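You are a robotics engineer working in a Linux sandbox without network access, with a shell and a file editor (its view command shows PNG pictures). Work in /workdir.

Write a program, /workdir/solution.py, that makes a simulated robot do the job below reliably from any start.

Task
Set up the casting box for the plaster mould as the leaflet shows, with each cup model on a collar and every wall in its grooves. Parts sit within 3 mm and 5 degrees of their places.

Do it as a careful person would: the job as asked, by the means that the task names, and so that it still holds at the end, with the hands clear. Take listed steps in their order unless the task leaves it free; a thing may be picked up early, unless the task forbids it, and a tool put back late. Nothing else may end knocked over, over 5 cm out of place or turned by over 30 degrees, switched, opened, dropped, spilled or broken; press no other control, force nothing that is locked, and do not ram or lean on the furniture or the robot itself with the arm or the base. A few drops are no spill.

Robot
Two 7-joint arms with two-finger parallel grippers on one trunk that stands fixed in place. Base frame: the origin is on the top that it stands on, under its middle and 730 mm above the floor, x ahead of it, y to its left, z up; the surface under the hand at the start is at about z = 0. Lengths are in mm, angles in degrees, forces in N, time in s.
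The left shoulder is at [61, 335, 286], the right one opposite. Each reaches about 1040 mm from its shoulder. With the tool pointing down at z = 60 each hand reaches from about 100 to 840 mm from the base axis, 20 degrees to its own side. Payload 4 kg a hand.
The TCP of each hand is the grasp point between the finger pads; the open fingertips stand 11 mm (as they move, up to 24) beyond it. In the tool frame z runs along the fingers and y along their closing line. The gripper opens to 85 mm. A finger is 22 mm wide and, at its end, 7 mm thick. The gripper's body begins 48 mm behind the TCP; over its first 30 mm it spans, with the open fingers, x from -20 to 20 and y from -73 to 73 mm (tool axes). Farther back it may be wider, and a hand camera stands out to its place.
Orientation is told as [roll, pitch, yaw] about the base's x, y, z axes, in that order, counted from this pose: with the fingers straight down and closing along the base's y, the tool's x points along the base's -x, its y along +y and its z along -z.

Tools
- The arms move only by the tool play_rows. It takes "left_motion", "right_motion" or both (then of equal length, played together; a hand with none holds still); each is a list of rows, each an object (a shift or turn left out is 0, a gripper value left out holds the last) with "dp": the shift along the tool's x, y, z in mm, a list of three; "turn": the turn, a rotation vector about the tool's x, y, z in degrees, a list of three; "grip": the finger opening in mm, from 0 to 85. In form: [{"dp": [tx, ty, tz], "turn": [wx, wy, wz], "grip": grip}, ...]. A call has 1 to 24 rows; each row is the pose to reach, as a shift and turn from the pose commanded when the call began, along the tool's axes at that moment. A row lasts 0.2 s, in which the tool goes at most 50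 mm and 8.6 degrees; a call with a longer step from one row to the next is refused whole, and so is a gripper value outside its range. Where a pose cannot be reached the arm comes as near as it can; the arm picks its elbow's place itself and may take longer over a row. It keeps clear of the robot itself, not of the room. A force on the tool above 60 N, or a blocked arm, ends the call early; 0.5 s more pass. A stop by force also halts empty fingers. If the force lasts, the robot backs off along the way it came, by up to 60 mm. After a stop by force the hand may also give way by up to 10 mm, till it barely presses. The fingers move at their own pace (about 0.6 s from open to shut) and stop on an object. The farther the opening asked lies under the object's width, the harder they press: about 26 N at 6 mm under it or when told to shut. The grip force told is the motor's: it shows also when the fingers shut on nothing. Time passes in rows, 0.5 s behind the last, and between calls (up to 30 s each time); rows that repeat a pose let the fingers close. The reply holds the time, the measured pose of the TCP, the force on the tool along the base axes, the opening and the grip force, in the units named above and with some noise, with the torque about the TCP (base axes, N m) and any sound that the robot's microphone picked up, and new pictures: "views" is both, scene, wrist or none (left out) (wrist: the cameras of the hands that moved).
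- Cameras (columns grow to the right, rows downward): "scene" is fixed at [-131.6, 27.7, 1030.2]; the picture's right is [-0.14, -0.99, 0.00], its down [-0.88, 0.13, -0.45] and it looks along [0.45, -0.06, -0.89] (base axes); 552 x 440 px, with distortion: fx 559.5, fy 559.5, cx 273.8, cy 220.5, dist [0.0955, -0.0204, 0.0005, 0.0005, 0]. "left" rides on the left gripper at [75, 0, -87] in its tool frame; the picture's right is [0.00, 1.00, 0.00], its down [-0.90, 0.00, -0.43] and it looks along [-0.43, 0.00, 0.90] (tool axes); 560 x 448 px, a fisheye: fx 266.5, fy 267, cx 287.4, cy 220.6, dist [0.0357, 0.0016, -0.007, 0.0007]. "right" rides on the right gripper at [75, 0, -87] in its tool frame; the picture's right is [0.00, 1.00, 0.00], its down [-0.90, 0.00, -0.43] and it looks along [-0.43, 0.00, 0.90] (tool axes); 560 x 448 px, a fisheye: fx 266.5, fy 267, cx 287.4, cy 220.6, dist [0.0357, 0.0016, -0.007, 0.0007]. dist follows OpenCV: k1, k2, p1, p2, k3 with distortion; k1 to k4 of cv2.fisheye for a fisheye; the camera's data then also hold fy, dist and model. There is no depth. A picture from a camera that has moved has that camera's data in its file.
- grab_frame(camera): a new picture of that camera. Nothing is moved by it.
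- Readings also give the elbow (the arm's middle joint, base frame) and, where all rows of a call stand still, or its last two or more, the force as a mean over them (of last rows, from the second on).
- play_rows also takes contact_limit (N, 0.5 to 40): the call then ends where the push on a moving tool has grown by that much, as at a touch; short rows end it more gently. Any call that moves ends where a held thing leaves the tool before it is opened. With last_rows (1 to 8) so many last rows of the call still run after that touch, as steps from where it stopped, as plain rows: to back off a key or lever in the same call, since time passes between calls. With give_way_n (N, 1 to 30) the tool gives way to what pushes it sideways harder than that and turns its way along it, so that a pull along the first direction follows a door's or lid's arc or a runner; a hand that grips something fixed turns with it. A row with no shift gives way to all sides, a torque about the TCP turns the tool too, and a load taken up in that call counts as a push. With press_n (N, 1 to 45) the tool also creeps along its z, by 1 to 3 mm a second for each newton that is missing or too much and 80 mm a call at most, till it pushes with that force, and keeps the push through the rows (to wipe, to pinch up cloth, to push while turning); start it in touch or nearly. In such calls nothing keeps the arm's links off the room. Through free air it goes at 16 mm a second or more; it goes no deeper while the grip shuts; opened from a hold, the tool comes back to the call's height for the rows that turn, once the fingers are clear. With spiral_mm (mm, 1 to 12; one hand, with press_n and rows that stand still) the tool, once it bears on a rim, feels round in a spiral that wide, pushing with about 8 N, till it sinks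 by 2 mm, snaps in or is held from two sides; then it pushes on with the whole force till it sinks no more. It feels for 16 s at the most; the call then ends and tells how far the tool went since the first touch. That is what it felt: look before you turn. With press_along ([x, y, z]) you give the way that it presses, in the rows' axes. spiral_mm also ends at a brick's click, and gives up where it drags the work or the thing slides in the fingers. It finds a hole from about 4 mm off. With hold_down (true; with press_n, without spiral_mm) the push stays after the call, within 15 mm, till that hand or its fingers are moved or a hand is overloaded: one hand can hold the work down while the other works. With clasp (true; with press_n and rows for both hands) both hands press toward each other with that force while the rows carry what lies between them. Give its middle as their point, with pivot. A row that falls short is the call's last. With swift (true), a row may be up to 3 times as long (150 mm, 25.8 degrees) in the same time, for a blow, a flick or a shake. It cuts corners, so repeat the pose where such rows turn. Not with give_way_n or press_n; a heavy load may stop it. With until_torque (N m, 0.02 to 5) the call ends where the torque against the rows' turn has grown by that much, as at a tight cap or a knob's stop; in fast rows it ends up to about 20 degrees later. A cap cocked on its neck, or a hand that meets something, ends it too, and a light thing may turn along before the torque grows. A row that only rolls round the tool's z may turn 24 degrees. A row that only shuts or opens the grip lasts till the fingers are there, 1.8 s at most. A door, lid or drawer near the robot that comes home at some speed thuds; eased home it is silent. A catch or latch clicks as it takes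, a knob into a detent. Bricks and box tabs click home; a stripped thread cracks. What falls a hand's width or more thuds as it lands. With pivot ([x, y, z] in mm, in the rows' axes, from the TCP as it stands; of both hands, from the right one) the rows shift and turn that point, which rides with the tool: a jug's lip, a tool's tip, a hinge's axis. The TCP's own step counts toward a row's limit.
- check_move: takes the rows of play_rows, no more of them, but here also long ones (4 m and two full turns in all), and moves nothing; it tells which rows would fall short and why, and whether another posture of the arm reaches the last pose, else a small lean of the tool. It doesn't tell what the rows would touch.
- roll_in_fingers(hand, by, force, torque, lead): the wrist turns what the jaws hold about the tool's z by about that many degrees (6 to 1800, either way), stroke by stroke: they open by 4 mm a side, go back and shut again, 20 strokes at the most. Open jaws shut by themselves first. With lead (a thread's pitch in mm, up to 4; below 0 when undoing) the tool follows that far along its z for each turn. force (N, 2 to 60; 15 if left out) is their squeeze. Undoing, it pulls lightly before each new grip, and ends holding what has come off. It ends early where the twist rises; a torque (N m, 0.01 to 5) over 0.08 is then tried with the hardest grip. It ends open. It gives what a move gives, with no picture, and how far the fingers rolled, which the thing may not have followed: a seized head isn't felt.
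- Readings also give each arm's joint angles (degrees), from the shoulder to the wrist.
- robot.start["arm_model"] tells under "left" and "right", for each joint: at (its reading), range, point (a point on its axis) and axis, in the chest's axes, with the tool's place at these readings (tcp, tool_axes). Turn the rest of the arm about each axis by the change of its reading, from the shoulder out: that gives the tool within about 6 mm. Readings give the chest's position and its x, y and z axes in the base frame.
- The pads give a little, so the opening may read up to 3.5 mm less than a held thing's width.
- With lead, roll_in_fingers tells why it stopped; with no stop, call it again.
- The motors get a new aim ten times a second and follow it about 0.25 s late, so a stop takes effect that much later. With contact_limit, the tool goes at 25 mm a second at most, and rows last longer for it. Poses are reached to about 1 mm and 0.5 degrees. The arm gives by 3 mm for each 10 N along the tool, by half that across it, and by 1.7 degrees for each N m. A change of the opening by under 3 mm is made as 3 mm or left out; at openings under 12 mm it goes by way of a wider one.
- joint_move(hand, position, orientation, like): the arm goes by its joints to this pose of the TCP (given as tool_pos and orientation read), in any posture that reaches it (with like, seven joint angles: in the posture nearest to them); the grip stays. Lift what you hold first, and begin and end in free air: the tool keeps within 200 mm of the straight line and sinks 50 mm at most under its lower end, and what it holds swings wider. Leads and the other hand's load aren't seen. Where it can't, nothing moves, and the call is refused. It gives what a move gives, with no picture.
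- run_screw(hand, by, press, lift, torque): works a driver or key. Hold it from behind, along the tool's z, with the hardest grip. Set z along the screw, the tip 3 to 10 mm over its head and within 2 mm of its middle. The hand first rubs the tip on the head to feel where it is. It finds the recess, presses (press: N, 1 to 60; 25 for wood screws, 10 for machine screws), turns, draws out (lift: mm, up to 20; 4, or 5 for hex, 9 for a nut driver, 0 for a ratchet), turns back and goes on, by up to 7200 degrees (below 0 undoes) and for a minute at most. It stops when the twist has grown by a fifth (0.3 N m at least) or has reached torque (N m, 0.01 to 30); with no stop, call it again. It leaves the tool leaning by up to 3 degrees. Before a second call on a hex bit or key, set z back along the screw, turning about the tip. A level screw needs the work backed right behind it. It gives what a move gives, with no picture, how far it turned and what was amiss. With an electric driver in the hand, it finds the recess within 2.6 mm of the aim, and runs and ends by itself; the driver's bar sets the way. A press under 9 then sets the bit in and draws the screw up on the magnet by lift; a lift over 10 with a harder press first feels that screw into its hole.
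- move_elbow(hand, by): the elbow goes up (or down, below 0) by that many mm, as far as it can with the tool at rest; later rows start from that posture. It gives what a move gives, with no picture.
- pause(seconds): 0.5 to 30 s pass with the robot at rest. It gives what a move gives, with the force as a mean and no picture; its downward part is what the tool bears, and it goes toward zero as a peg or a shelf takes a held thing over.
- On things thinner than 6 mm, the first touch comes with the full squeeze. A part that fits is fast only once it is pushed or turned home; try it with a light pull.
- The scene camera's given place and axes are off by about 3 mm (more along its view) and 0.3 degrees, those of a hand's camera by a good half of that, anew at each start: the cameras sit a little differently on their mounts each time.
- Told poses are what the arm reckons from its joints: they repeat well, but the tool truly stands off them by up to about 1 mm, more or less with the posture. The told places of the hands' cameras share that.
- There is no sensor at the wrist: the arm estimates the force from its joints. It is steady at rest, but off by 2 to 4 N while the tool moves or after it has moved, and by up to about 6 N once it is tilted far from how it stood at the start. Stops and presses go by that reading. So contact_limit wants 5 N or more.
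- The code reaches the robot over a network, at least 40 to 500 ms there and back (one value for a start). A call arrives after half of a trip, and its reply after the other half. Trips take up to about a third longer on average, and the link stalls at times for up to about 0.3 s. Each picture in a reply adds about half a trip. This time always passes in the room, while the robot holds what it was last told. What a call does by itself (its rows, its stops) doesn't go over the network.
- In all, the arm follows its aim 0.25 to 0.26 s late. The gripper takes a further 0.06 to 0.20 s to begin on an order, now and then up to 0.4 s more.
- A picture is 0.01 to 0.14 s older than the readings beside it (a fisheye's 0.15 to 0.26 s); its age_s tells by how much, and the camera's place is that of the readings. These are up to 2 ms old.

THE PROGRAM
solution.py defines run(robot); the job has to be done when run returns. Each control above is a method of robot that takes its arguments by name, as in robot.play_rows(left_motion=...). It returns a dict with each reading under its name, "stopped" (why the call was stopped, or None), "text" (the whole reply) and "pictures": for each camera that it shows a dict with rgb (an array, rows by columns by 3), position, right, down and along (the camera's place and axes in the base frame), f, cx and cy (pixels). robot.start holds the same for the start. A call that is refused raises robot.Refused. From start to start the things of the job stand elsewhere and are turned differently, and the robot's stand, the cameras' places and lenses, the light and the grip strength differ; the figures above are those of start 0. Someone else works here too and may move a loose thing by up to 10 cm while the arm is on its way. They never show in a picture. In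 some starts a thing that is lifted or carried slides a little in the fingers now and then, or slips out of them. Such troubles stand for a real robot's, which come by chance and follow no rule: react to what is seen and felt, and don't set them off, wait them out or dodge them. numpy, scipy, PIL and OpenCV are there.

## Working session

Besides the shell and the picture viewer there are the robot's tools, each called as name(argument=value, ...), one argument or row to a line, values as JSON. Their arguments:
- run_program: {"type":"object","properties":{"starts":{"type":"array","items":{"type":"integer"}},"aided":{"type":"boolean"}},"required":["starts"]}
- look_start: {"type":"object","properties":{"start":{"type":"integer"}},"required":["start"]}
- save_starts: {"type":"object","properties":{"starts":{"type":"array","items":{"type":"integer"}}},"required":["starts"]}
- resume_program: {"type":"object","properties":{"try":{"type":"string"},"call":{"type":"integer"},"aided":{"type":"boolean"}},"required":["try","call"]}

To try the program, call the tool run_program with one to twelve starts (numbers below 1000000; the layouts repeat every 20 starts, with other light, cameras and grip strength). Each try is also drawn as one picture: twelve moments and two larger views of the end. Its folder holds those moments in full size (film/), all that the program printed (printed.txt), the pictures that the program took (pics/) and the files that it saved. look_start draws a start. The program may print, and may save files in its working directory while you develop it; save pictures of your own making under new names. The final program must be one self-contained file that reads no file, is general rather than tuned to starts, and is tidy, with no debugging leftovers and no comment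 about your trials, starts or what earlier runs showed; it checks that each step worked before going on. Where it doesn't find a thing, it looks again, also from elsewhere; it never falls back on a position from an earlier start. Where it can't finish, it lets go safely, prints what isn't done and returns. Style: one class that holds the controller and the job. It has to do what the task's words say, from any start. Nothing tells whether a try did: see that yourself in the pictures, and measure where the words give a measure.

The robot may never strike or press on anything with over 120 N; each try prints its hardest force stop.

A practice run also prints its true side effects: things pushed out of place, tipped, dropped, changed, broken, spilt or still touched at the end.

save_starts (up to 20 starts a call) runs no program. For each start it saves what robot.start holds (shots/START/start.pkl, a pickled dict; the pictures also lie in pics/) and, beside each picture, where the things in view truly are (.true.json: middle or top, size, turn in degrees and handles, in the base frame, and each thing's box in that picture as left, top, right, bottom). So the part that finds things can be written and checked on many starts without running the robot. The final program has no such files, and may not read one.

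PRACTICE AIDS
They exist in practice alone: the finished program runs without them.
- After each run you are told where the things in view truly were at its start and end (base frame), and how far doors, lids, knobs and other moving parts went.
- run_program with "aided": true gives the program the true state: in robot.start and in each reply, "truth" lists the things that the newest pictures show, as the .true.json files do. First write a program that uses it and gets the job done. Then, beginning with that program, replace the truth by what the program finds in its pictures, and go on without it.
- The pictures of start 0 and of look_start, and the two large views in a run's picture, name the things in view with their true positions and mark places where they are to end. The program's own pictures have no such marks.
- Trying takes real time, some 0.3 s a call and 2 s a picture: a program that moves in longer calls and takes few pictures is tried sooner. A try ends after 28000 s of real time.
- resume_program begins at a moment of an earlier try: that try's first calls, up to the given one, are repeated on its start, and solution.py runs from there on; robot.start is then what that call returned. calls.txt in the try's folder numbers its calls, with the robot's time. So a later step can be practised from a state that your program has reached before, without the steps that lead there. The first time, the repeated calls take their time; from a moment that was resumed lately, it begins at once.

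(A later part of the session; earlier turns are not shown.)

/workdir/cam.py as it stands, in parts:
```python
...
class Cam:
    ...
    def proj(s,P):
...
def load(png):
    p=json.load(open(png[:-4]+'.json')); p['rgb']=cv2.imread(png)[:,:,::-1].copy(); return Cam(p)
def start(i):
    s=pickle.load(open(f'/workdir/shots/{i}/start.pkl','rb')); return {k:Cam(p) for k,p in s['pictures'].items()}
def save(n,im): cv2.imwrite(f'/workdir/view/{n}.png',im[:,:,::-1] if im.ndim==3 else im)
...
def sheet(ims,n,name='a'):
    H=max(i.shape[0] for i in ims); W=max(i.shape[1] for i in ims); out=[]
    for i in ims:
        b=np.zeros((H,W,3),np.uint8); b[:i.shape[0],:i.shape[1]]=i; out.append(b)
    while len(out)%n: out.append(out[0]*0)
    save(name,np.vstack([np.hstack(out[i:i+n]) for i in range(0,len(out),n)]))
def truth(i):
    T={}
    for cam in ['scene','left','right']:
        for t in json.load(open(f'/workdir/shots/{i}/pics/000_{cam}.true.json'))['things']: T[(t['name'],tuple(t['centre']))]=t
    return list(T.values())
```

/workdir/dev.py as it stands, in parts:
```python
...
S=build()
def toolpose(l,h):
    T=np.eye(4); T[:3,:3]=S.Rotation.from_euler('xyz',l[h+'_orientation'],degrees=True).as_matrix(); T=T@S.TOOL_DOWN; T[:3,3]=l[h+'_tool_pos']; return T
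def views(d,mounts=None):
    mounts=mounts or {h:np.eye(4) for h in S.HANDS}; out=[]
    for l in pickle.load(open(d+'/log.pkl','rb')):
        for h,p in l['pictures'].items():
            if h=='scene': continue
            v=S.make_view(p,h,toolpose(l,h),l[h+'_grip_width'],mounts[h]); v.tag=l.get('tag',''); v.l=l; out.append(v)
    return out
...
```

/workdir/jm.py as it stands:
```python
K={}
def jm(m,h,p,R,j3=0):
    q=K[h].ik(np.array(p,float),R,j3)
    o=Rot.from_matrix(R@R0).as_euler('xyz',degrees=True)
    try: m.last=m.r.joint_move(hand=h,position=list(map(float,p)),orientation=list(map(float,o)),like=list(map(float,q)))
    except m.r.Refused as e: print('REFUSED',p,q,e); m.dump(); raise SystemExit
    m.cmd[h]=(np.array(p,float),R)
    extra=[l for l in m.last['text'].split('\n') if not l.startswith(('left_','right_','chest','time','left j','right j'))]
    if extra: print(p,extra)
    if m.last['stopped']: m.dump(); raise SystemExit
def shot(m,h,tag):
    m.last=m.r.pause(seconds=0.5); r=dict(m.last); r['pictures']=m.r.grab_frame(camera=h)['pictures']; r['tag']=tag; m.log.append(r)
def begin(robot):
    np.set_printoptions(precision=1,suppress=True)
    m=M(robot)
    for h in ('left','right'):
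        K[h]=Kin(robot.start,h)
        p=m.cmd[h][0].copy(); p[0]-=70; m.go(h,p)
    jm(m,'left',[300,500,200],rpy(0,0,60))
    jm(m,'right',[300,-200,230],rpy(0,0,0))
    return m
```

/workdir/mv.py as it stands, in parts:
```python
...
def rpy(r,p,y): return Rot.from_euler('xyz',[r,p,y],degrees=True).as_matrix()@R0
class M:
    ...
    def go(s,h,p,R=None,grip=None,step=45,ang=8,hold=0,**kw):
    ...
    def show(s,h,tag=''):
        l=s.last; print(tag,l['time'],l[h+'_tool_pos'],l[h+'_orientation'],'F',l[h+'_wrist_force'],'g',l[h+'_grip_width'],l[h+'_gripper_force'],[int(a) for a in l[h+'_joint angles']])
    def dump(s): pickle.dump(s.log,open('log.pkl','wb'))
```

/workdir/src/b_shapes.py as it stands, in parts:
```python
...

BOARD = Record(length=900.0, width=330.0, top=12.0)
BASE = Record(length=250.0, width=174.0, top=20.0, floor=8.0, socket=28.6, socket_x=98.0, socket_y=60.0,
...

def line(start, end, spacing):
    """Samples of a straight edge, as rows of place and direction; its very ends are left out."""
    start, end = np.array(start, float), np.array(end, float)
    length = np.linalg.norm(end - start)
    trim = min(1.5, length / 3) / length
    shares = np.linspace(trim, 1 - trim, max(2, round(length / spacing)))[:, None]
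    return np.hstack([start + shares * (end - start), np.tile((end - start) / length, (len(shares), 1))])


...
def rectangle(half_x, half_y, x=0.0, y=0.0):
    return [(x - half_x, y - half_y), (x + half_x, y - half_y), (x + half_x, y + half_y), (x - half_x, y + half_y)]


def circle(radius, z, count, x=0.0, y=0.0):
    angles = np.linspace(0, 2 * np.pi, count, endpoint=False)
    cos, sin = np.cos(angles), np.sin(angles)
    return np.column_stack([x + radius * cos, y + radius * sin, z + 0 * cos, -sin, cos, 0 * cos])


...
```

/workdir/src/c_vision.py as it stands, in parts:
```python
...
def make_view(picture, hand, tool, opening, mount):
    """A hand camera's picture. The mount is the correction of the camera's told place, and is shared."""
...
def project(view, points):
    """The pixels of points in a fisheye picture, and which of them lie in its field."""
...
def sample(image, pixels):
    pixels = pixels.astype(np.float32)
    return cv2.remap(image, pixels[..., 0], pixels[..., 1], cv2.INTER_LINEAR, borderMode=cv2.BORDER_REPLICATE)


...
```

View /workdir/view/a.png

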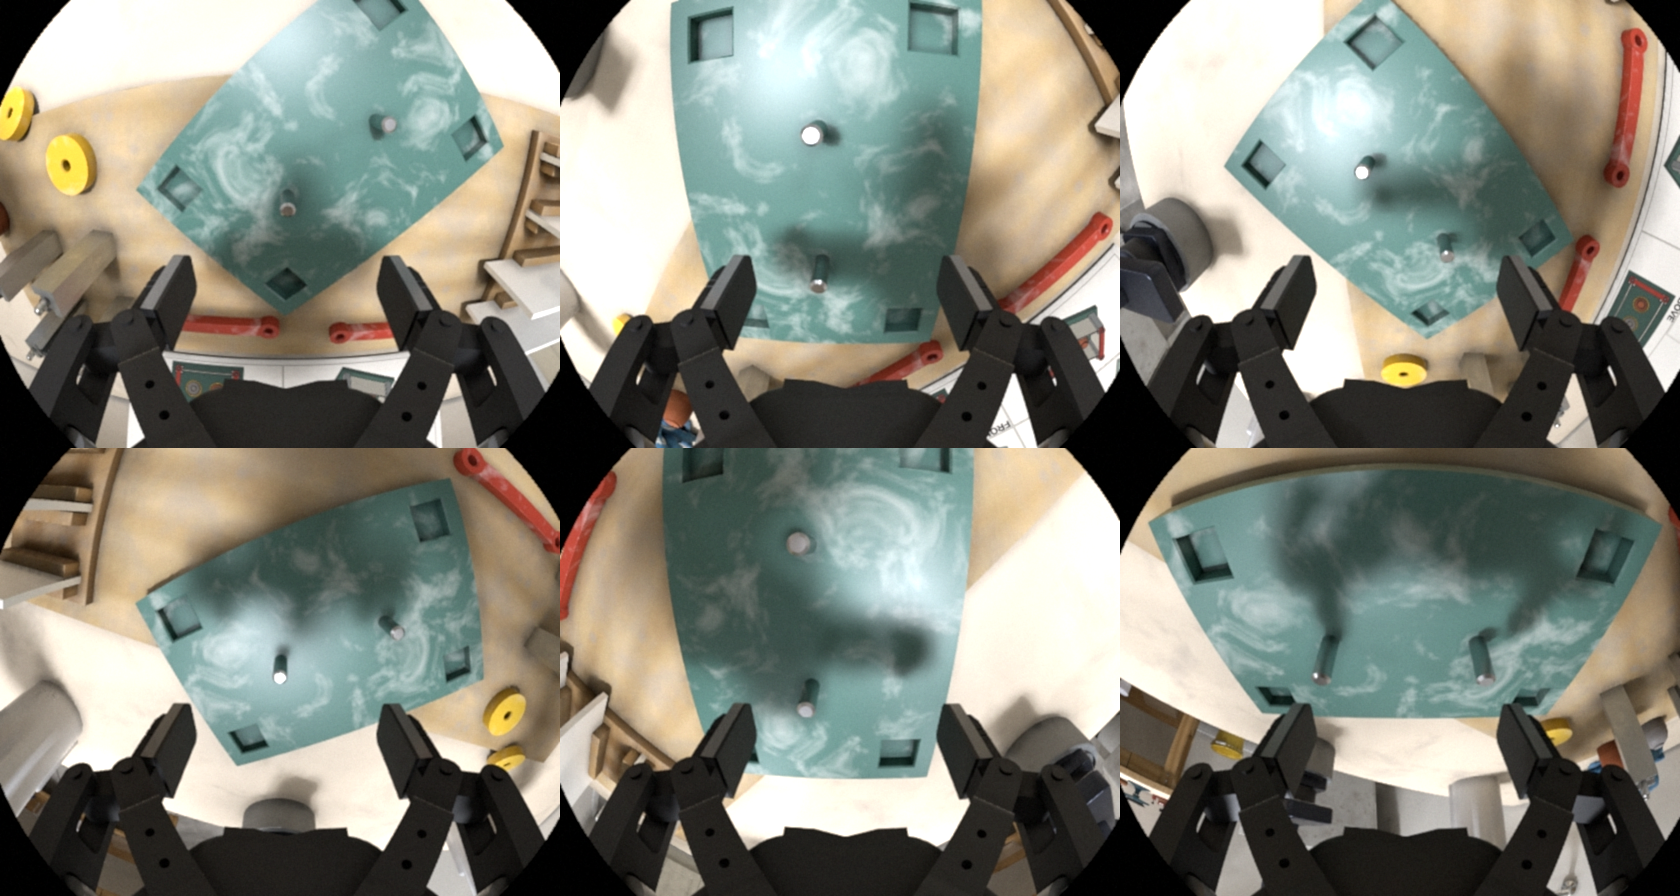

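```bash
cd /workdir && cat > t3.py <<'E'
from dev import *
for i in range(20):
    T=truth(i); g=lambda n:[t for t in T if t['name']==n]
    b=g('casting base')[0]; h=g('long wall')
    f=lambda t:'(%d,%d,%d%s)'%(*t['centre'][:2],t['foot_top_z'][0],(' t%d'%t['tilt']) if t['tilt'] else '')
    print(i,len(T),'brd',max(t['centre'][0] for t in h)-75,h[0]['centre'][1]-290,'base',f(b),int(b['yaw']),'col',*map(f,g('model collar')),'cup',*map(f,g('cup model')),'bar',*[f(t)+str(int(t['yaw'])) for t in g('tie bar')])
import pickle
s=pickle.load(open('shots/0/start.pkl','rb')); print(s['arm_model']['right']); print([k for k in s])
E
python t3.py
```

```text
0 16 brd 360.0 -35.0 base (248,-34,9 t1) -6 col (281,-218,12) (155,-293,0) cup (283,-420,12) (350,-405,12) bar (465,75,12)-92 (492,-130,12)-83
1 16 brd 360.0 -35.0 base (246,-15,8 t1) -17 col (271,-202,12) (282,-292,12) cup (175,-371,0) (418,-416,12) bar (465,75,12)-92 (478,-117,12)-93
2 16 brd 360.0 65.0 base (320,65,12) -90 col (260,-130,12) (202,-214,-3 t21) cup (230,-336,12) (323,-311,12) bar (465,175,12)-92 (486,-87,12)-99
3 16 brd 309.0 -93.0 base (211,-79,12) 58 col (383,-474,12) (233,-382,12) cup (138,-440,-1 t17) (301,-463,12) bar (414,18,12)-92 (415,-162,12)-88
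4 16 brd 353.0 29.0 base (276,19,12) -34 col (253,-166,12) (166,-377,0) cup (257,-280,12) (391,-325,12) bar (458,139,12)-92 (484,-143,12)-97
5 16 brd 360.0 15.0 base (304,57,12) 103 col (286,-170,12) (276,-263,12) cup (177,-349,0) (395,-367,12) bar (486,110,12)-79 (465,-55,12)-88
6 16 brd 310.0 65.0 base (217,59,12) -79 col (394,-306,12) (218,-336,12) cup (127,-247,0) (300,-305,12) bar (375,155,12)-72 (415,-5,12)-88
7 16 brd 360.0 -35.0 base (258,-50,9 t1) -1 col (260,-230,12) (222,-327,12) cup (258,-431,12) (435,-389,12) bar (393,124,12)-173 (488,-257,12)80
8 16 brd 360.0 15.0 base (256,27,8 t1) 21 col (279,-182,12) (263,-389,12) cup (179,-273,0) (423,-360,12) bar (455,113,12)-82 (465,-55,12)-88
9 16 brd 360.0 15.0 base (253,37,12) 115 col (260,-180,12) (216,-257,12) cup (170,-386,0) (325,-377,12) bar (465,125,12)-92 (465,-55,12)-88
10 16 brd 360.0 15.0 base (255,20,8 t1) 28 col (441,-356,12) (226,-251,12) cup (170,-360,0) (332,-374,12) bar (465,125,12)-92 (465,-55,12)-88
11 16 brd 360.0 15.0 base (341,12,12) -90 col (245,-178,12) (183,-277,-2 t13) cup (281,-294,12) (376,-356,12) bar (465,125,12)-92 (465,-55,12)-88
12 16 brd 353.0 12.0 base (316,12,12) -90 col (262,-201,12) (270,-339,12) cup (173,-359,0) (381,-340,12) bar (460,123,12)-92 (448,-39,12)-82
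13 16 brd 360.0 65.0 base (268,43,9 t1) 23 col (277,-137,12) (280,-285,12) cup (161,-237,0) (481,-310,12) bar (482,194,12)-101 (465,-5,12)-88
14 16 brd 360.0 115.0 base (292,120,12) 92 col (260,-80,12) (179,-163,0) cup (287,-260,12) (498,-179,12) bar (465,225,12)-92 (465,45,12)-88
15 16 brd 310.0 65.0 base (220,72,12) -109 col (222,-122,12) (210,-220,12) cup (144,-326,-3 t24) (393,-322,12) bar (415,175,12)-92 (415,-5,12)-88
16 16 brd 360.0 -85.0 base (254,-81,8 t1) 24 col (260,-280,12) (242,-367,12) cup (235,-483,12) (435,-429,12) bar (465,25,12)-92 (465,-155,12)-88
17 16 brd 362.0 1.0 base (310,15,12) 104 col (265,-202,12) (218,-294,12) cup (192,-376,0 t23) (371,-349,12) bar (466,110,12)-92 (465,-70,12)-88
18 16 brd 354.0 29.0 base (267,51,12) -47 col (264,-179,12) (201,-261,0 t20) cup (316,-359,12) (392,-351,12) bar (461,140,12)-91 (447,-61,12)90
19 16 brd 360.0 15.0 base (320,15,12) -90 col (260,-180,12) (175,-359,0) cup (174,-277,0) (448,-318,12) bar (465,125,12)-92 (447,-57,12)95
{'at': [123.15, -28.57, 76.34, 94.67, 27.72, 92.32, 132.64], 'range': [[-175.0, 175.0], [-126.0, 126.0], [-175.0, 175.0], [2.0, 145.0], [-175.0, 175.0], [-117.0, 117.0], [-175.0, 175.0]], 'point': [[60.0, -330.0, -128.3], [64.5, -327.1, 0.0], [124.8, -407.8, 184.8], [175.6, -488.3, 372.5], [312.4, -331.3, 384.1], [383.9, -253.3, 388.4], [383.9, -253.1, 221.0]], 'axis': [[0.0, 0.0, 1.0], [-0.8373, -0.5468, 0.0], [-0.2614, 0.4004, -0.8783], [-0.6644, 0.5854, 0.4646], [-0.6766, -0.7352, -0.0411], [-0.7358, 0.6772, -0.0001], [-0.0006, -0.0004, 1.0]], 'slides': [False, False, False, False, False, False, False], 'tcp': [384.0, -253.1, 78.9], 'tool_axes': [[-1.0, -0.0002, -0.0006], [-0.0002, 1.0, 0.0004], [0.0006, 0.0004, -1.0]]}
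['stopped', 'text', 'time', 'left_tool_pos', 'left_orientation', 'left_wrist_force', 'left_ft_torque', 'left_grip_width', 'left_gripper_force', 'left_joint angles', 'left_elbow', 'right_tool_pos', 'right_orientation', 'right_wrist_force', 'right_ft_torque', 'right_grip_width', 'right_gripper_force', 'right_joint angles', 'right_elbow', 'chest position', 'chest axes', 'pictures', 'arm_model']
```

```bash
cd /workdir && cat mv.py kin.py jm.py > solution.py && cat >> solution.py <<'E'
def probe(m,h,p,R):
    p0,Ra=m.cmd[h]
    d=Ra.T@(np.array(p,float)-p0); w=Rot.from_matrix(Ra.T@R).as_rotvec(degrees=True)
    t=m.r.check_move(**{h+'_motion':[{'dp':list(map(float,d)),'turn':list(map(float,w))}]})['text']
    return t
def run(robot):
    m=begin(robot); h='right'
    for p,yaw,pit in (([300,-200,200],0,0),([300,-100,200],-90,0),([330,-30,220],-180,-30),([300,-100,260],-220,-50),([330,-30,260],-180,-70)):
        jm(m,h,p,rpy(0,pit,yaw)); shot(m,h,'mast')
    for yaw in (0,-90,-180):
        jm(m,h,[260,0,200],rpy(0,0,yaw))
        for z in (200,120):
            out=[]
            for x in (190,160,140,120,100):
                t=probe(m,h,[x,0,z],rpy(0,0,yaw)); out.append('ok' if 'every row is in reach' in t else t[:150] if len(out)==0 or out[-1]=='ok' else 'no')
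            print(yaw,z,out)
    jm(m,h,[300,-200,230],rpy(0,0,-40))
    jm(m,h,[330,-150,330],rpy(0,-100,30)); shot(m,h,'shelf')
    jm(m,h,[300,-60,330],rpy(0,-100,0)); shot(m,h,'shelf')
    jm(m,h,[300,-200,230],rpy(0,0,0))
    h='left'
    jm(m,h,[350,320,230],rpy(0,0,0)); shot(m,h,'walls')
    jm(m,h,[350,320,180],rpy(0,0,90)); shot(m,h,'walls')
    jm(m,h,[369,319,180],rpy(0,0,-90)); shot(m,h,'walls')
    R=rpy(0,0,-90); p=np.array([369,319,108.])
    m.go(h,[369,319,150],R,grip=30); shot(m,h,'wall near')
    m.go(h,p,R,step=10); shot(m,h,'wall at')
    m.go(h,p,R,grip=0); m.show(h,'wall'); shot(m,h,'wall grip')
    m.go(h,[369,319,235],R,step=20); m.show(h,'wall'); shot(m,h,'wall up')
    jm(m,h,[300,200,240],rpy(0,0,-90))
    jm(m,h,[300,120,280],rpy(0,0,0))
    jm(m,'right',[300,-30,290],rpy(0,-90,90)); shot(m,'right','wall side')
    jm(m,h,[300,130,280],rpy(0,0,-90)); shot(m,'right','wall side')
    jm(m,h,[300,130,280],rpy(0,0,-50)); shot(m,'right','wall side')
    m.dump()
E
python -c "import ast;ast.parse(open('/workdir/solution.py').read())"
```

```text
(no output)
```

run_program(
  starts=[18],
)

```text
start 18: the program crashed; ended at 76 s after 53 calls; force stops 0; side effects: none; picture: runs/009_start18/film.png
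truly, at the start (base frame, mm): casting base middle [267.0, 51.0, 36.0], turned -47.0 degrees; model collar middle [264.0, -179.0, 19.0], turned -78.0 degrees; cup model middle [316.0, -359.0, 38.0], turned -19.0 degrees; model collar middle [201.0, -261.0, 16.0], turned -176.0 degrees; cup model middle [392.0, -351.0, 32.0], turned 38.0 degrees; corner post middle [348.0, -166.0, 68.0], turned -97.0 degrees; corner post middle [349.0, -251.0, 68.0], turned -92.0 degrees; corner post middle [433.0, -165.0, 68.0], turned 3.0 degrees; corner post middle [434.0, -250.0, 68.0], turned 8.0 degrees; long wall middle [429.0, 319.0, 66.0], turned -89.0 degrees; long wall middle [369.0, 319.0, 66.0], turned -89.0 degrees; short wall middle [309.0, 318.0, 66.0], turned -89.0 degrees; short wall middle [249.0, 318.0, 66.0], turned -89.0 degrees; tie bar middle [461.0, 140.0, 19.0], turned -91.0 degrees; tie bar middle [447.0, -61.0, 19.0], turned 90.0 degrees; mould board middle [357.0, 29.0, 6.0], turned -89.0 degrees
truly, at the end (base frame, mm): casting base middle [267.0, 51.0, 36.0], turned -47.0 degrees; model collar middle [264.0, -179.0, 19.0], turned -78.0 degrees; cup model middle [316.0, -359.0, 38.0], turned -19.0 degrees; model collar middle [201.0, -261.0, 16.0], turned -176.0 degrees; cup model middle [392.0, -351.0, 32.0], turned 38.0 degrees; corner post middle [348.0, -166.0, 68.0], turned -97.0 degrees; corner post middle [349.0, -251.0, 68.0], turned -92.0 degrees; corner post middle [433.0, -165.0, 68.0], turned 3.0 degrees; corner post middle [434.0, -250.0, 68.0], turned 8.0 degrees; long wall middle [429.0, 319.0, 66.0], turned -89.0 degrees; long wall middle [369.0, 319.0, 66.0], turned -89.0 degrees; short wall middle [309.0, 318.0, 66.0], turned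 -89.0 degrees; short wall middle [249.0, 318.0, 66.0], turned -89.0 degrees; tie bar middle [461.0, 140.0, 19.0], turned -91.0 degrees; tie bar middle [447.0, -61.0, 19.0], turned 90.0 degrees; wall holder middle [339.0, 319.0, 28.0], turned -89.0 degrees
0 200 ['ok', 'ok', 'ok', 'ok', 'ok']
0 120 ['ok', 'ok', 'ok', 'ok', 'ok']
-90 200 ['ok', 'ok', 'ok', 'ok', 'ok']
-90 120 ['ok', 'ok', 'ok', 'ok', 'ok']
-180 200 ['ok', 'ok', 'ok', 'ok', 'ok']
-180 120 ['ok', 'ok', 'ok', 'ok', 'ok']
Traceback (most recent call last):
  File "solution.py", line 106, in run
    jm(m,h,[330,-150,330],rpy(0,-100,30)); shot(m,h,'shelf')
    ~~^^^^^^^^^^^^^^^^^^^^^^^^^^^^^^^^^^^
  File "solution.py", line 72, in jm
    try: m.last=m.r.joint_move(hand=h,position=list(map(float,p)),orientation=list(map(float,o)),like=list(map(float,q)))
                                                                                                           ~~~^^^^^^^^^
TypeError: 'NoneType' object is not iterable
```

```bash
cd /workdir && ls runs/009_start18/pics | head -30 && python - <<'E'
from cam import *
import glob
fs=sorted(glob.glob('runs/009_start18/pics/*right.png'))[1:]+['runs/009_start18/pics/000_scene.png']
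sheet([cv2.imread(f)[:,:,::-1] for f in fs],3)
E
```

```text
000_left.json
000_left.png
000_right.json
000_right.png
000_scene.json
000_scene.png
009_right.json
009_right.png
013_right.json
013_right.png
017_right.json
017_right.png
021_right.json
021_right.png
024_right.json
024_right.png
```

View /workdir/view/a.png

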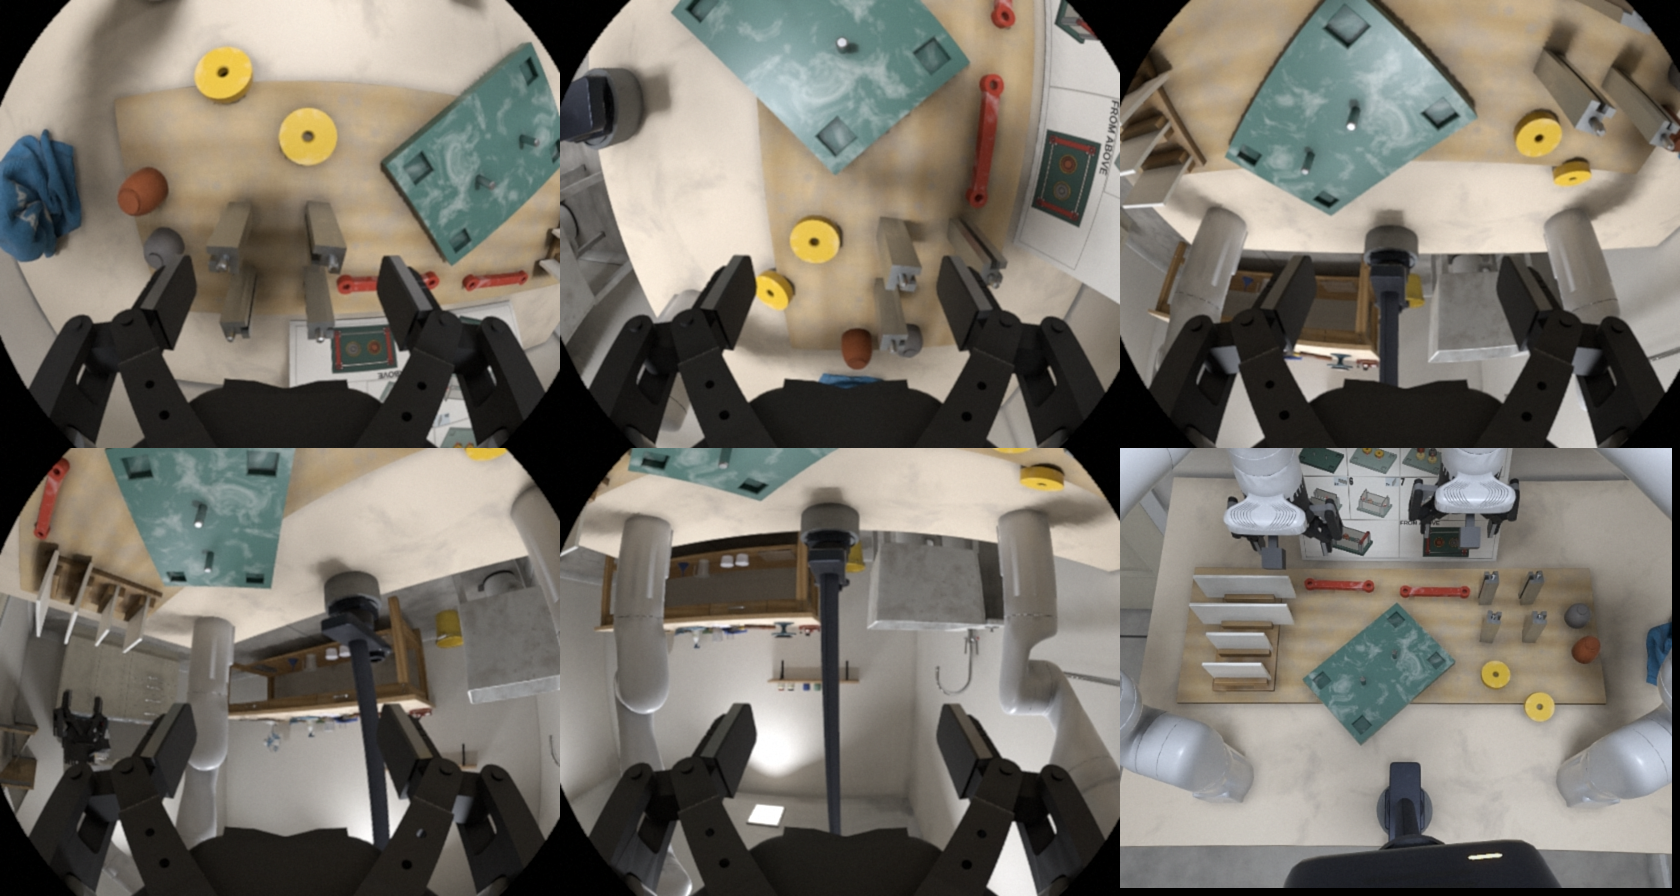

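```bash
cd /workdir && python - <<'E'
from cam import *
import glob
fs=sorted(glob.glob('runs/009_start18/pics/*right.png'))[1:]+['runs/009_start18/pics/000_scene.png']
C=[load(f) for f in fs]
ims=[]
for c,(x,y) in ((C[3],(350,170)),(C[4],(270,100)),(C[5],(285,350))):
    im=np.clip(c.rgb[y-60:y+60,x-60:x+60]*1.6,0,255).astype(np.uint8); im=cv2.resize(im,None,fx=4,fy=4,interpolation=cv2.INTER_CUBIC)
    for P,col in (([(45*np.cos(a),45*np.sin(a),z) for a in np.arange(0,6.3,.3) for z in (0,50)],(0,255,0)),([(xx,yy,110) for xx in range(-20,81,20) for yy in (-22,22)],(255,0,0))):
        for p in c.proj(np.array(P)): cv2.circle(im,tuple(np.round((p-(x-60,y-60)+.5)*4).astype(int)),2,col,-1)
    ims.append(im)
sheet(ims,3)
E
```

```text
(no output)
```

View /workdir/view/a.png

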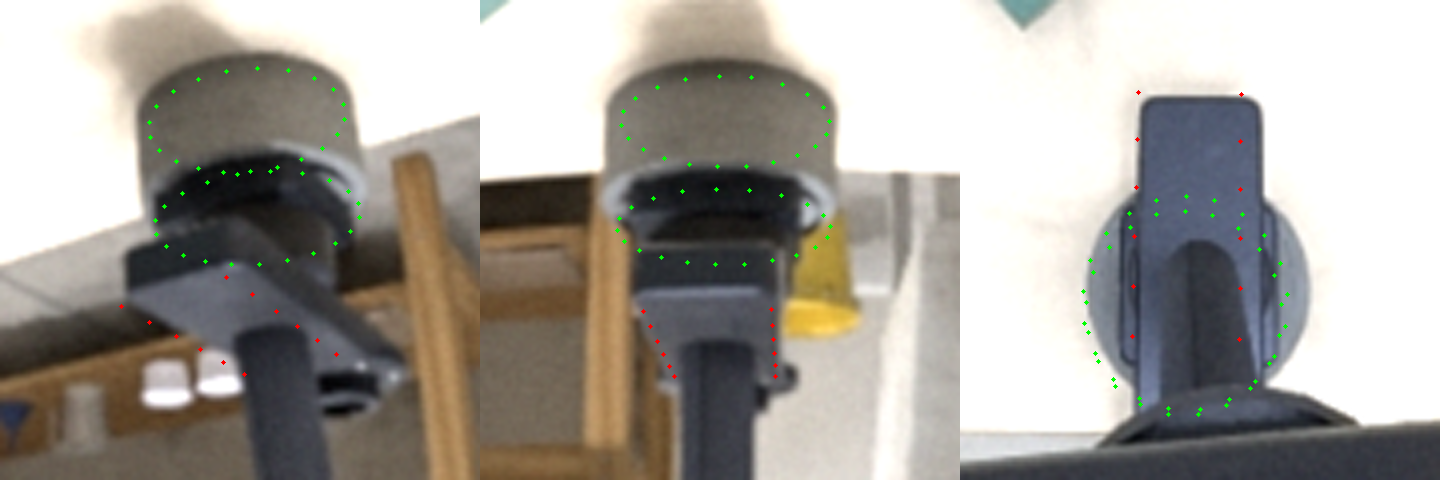

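```bash
cd /workdir && python - <<'E'
from dev import *
V=views('runs/008_start18'); v=[v for v in V if v.tag=='collar side'][0]
im=cv2.resize(np.clip(v.rgb*1.3,0,255).astype(np.uint8),None,fx=2,fy=2)
for x,z,col in ((414,620,(255,0,0)),(414,650,(0,255,0)),(414,560,(0,0,255))):
    P=np.array([(x,y,z) for y in range(-800,200,40)],float); px,ok=S.project(v,P)
    for p in px[ok]: cv2.circle(im,tuple((p*2).astype(int)),2,col,-1)
save('a',im)
E
python - <<'E'
s=open('/workdir/solution.py').read()
a=s.index("    for p,yaw,pit in (([300,-200,200]"); b=s.index("    h='left'\n    jm(m,h,[350,320")
s=s[:a]+"    jm(m,h,[300,-200,200],rpy(0,0,0)); shot(m,h,'board')\n"+s[b:]
open('/workdir/solution.py','w').write(s)
E
```

```text
(no output)
```

View /workdir/view/a.png

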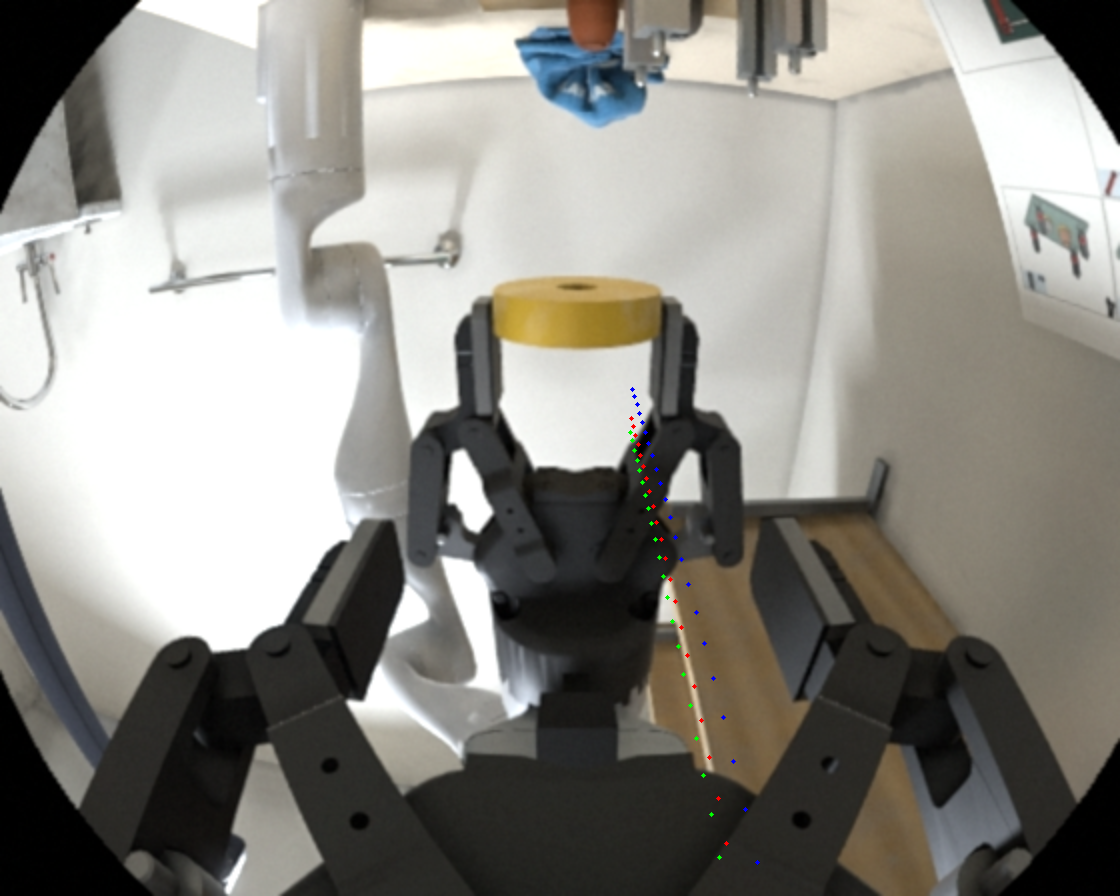

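run_program(
  starts=[18],
)

```text
start 18: the program ran to its end; ended at 98 s after 39 calls; force stops 0; side effects: mould wall is still touched; picture: runs/010_start18/film.png
truly, at the start (base frame, mm): casting base middle [267.0, 51.0, 36.0], turned -47.0 degrees; model collar middle [264.0, -179.0, 19.0], turned -78.0 degrees; cup model middle [316.0, -359.0, 38.0], turned -19.0 degrees; model collar middle [201.0, -261.0, 16.0], turned -176.0 degrees; cup model middle [392.0, -351.0, 32.0], turned 38.0 degrees; corner post middle [348.0, -166.0, 68.0], turned -97.0 degrees; corner post middle [349.0, -251.0, 68.0], turned -92.0 degrees; corner post middle [433.0, -165.0, 68.0], turned 3.0 degrees; corner post middle [434.0, -250.0, 68.0], turned 8.0 degrees; long wall middle [429.0, 319.0, 66.0], turned -89.0 degrees; long wall middle [369.0, 319.0, 66.0], turned -89.0 degrees; short wall middle [309.0, 318.0, 66.0], turned -89.0 degrees; short wall middle [249.0, 318.0, 66.0], turned -89.0 degrees; tie bar middle [461.0, 140.0, 19.0], turned -91.0 degrees; tie bar middle [447.0, -61.0, 19.0], turned 90.0 degrees; mould board middle [357.0, 29.0, 6.0], turned -89.0 degrees
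truly, at the end (base frame, mm): casting base middle [267.0, 51.0, 36.0], turned -47.0 degrees; model collar middle [264.0, -179.0, 19.0], turned -78.0 degrees; cup model middle [316.0, -359.0, 38.0], turned -19.0 degrees; model collar middle [201.0, -261.0, 16.0], turned -176.0 degrees; cup model middle [392.0, -351.0, 32.0], turned 38.0 degrees; corner post middle [348.0, -166.0, 68.0], turned -97.0 degrees; corner post middle [349.0, -251.0, 68.0], turned -92.0 degrees; long wall middle [429.0, 319.0, 66.0], turned -90.0 degrees; long wall middle [301.0, 130.0, 238.0], turned -50.0 degrees; short wall middle [309.0, 318.0, 66.0], turned -90.0 degrees; short wall middle [249.0, 318.0, 66.0], turned -90.0 degrees; tie bar middle [461.0, 140.0, 19.0], turned -91.0 degrees; tie bar middle [447.0, -61.0, 19.0], turned 90.0 degrees; mould board middle [357.0, 29.0, 6.0], turned -89.0 degrees; wall holder middle [339.0, 319.0, 28.0], turned -90.0 degrees; leaflet middle [625.0, 15.0, 133.0], turned -90.0 degrees
wall 44.4 [369.0, 319.1, 108.1] [-0.2, 0.0, -90.1] F [0.2, -0.4, -0.5] g 6.1 37.3 [2, 19, 1, 127, 0, 32, -90]
wall 48.5 [368.8, 318.8, 235.6] [0.0, 0.0, -90.1] F [1.1, -0.1, -3.4] g 6.1 37.7 [3, 5, 1, 115, 0, 59, -91]
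```

```bash
cd /workdir && cat > t4.py <<'E'
from dev import *
V=views('runs/010_start18')
sheet([v.rgb.astype(np.uint8) for v in V if v.tag in('walls','wall near','wall up','wall side')][:8],4)
print([v.tag for v in V])
E
python t4.py
```

```text
['board', 'walls', 'walls', 'walls', 'wall near', 'wall at', 'wall grip', 'wall up', 'wall side', 'wall side', 'wall side']
```

View /workdir/view/a.png

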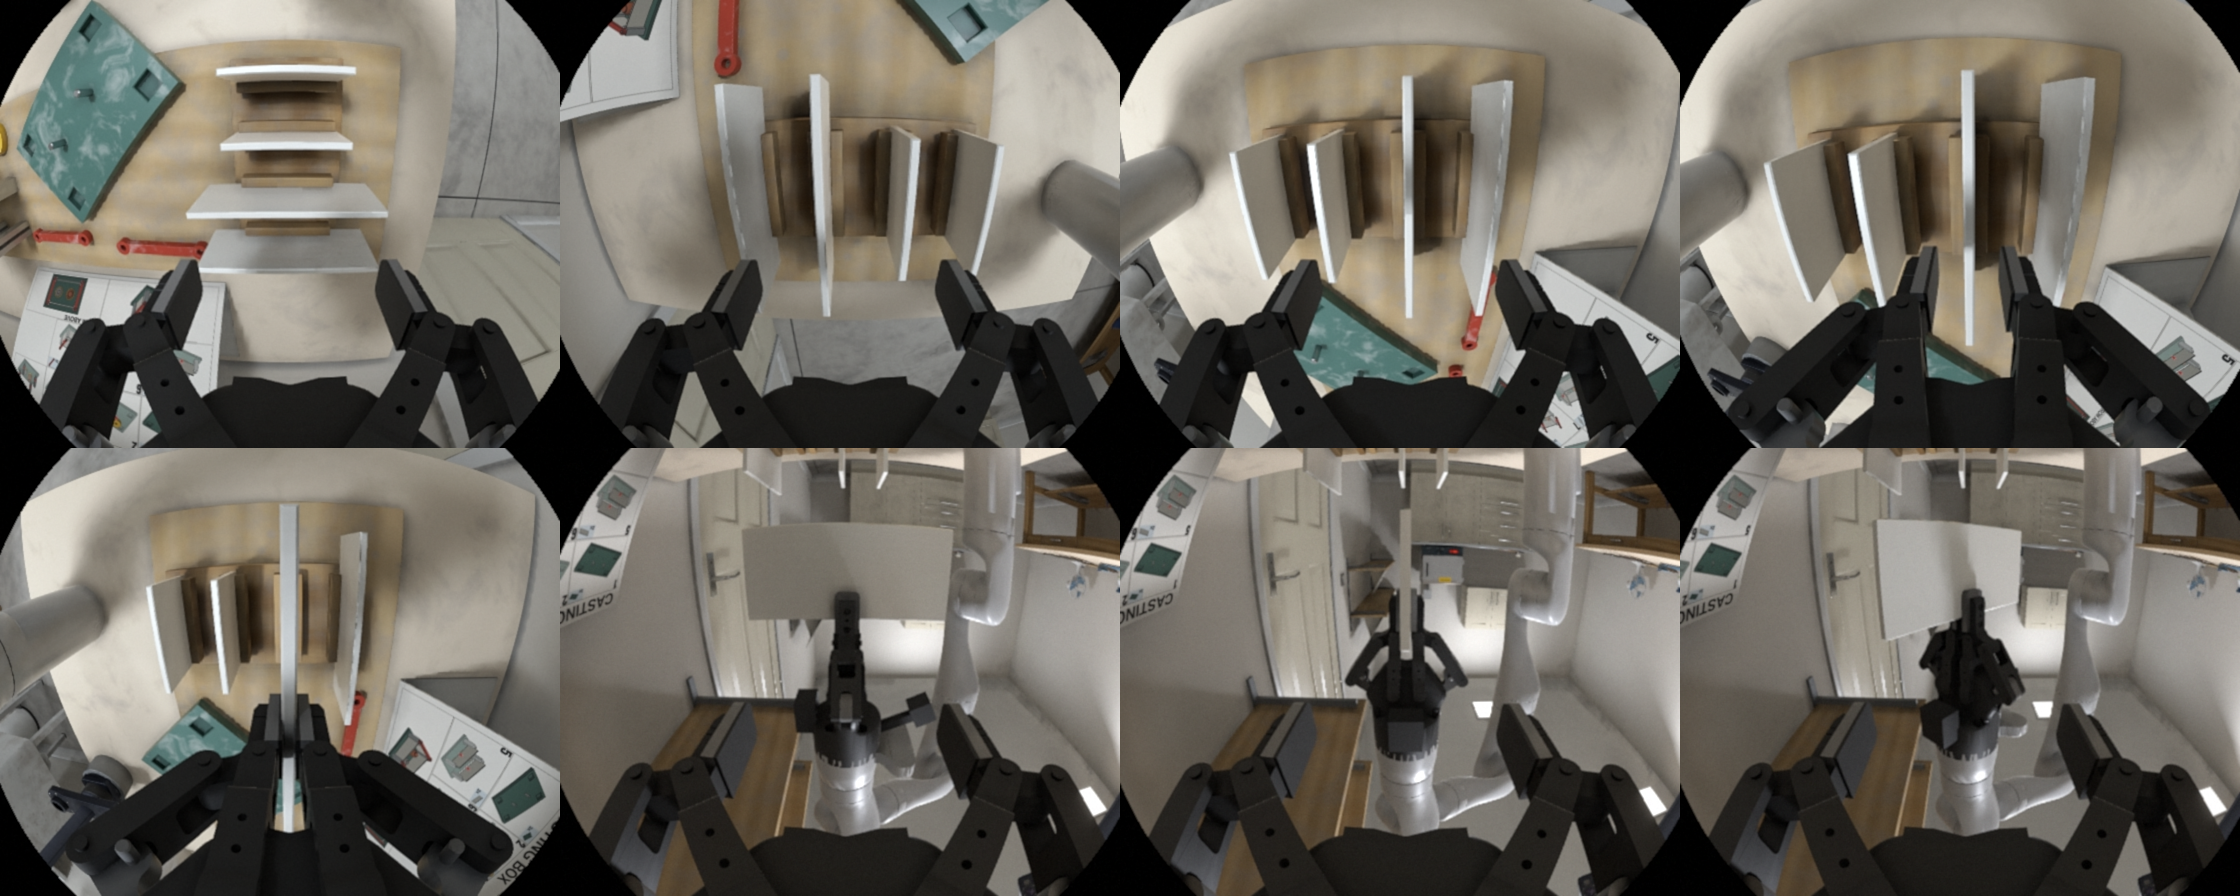

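```bash
cd /workdir && python - <<'E'
import re
s=open('src/b_shapes.py').read()
a=s.index('BOARD = Record'); b=s.index('\n\ndef line(')
s=s[:a]+'''BOARD = Record(length=860.0, width=300.0, top=12.0)
BASE = Record(length=250.0, width=174.0, top=20.0, floor=8.0, socket=27.3, socket_x=97.4, socket_y=59.5,
              pin_x=41.0, pin_radius=4.85, pin_top=48.0)
COLLAR = Record(radius=28.0, height=14.0, hole=5.3)
POST = Record(half=13.0, height=98.0, groove=4.9, groove_depth=7.0, pin=-2.0, pin_radius=4.0, pin_top=111.0)
WALL = Record(long=182.0, short=106.0, thickness=6.0, height=84.0)
BAR = Record(hole_x=62.0, hole=4.5, end=11.5, height=13.0, half=8.0, shaft_height=11.0)
RED_PROFILE = ((23.9, 0), (23.8, 16), (23.2, 24), (21.8, 32), (19.4, 40), (15.5, 47), (13.1, 48), (12.3, 51))
GREY_PROFILE = ((24, 0), (23.8, 16), (23.3, 22), (20.8, 28), (17.8, 33), (12.3, 36), (9, 37), (8.9, 40))
'''+s[b:]
open('src/b_shapes.py','w').write(s)
E
cat > t5.py <<'E'
from dims import *
import pickle
ims=[]
for i in (18,3):
    s=pickle.load(open(f'shots/{i}/start.pkl','rb'))
    v=[S.make_view(s['pictures'][h],h,toolpose(s,h),85,np.eye(4)) for h in S.HANDS]
    X,Y=np.meshgrid(np.arange(600,50,-1.),np.arange(600,-600,-1.),indexing='ij'); P=np.stack([X,Y,12+0*X],-1)
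    im=np.where((Y>0)[...,None],S.sample(v[0].rgb,S.project(v[0],P)[0]),S.sample(v[1].rgb,S.project(v[1],P)[0])).astype(np.uint8)
    c=(357,29) if i==18 else (309,-93)
    cv2.rectangle(im,(600-c[1]-430,600-c[0]-150),(600-c[1]+430,600-c[0]+150),(255,0,255),1); ims.append(im)
sheet(ims,1)
E
python t5.py
```

```text
(no output)
```

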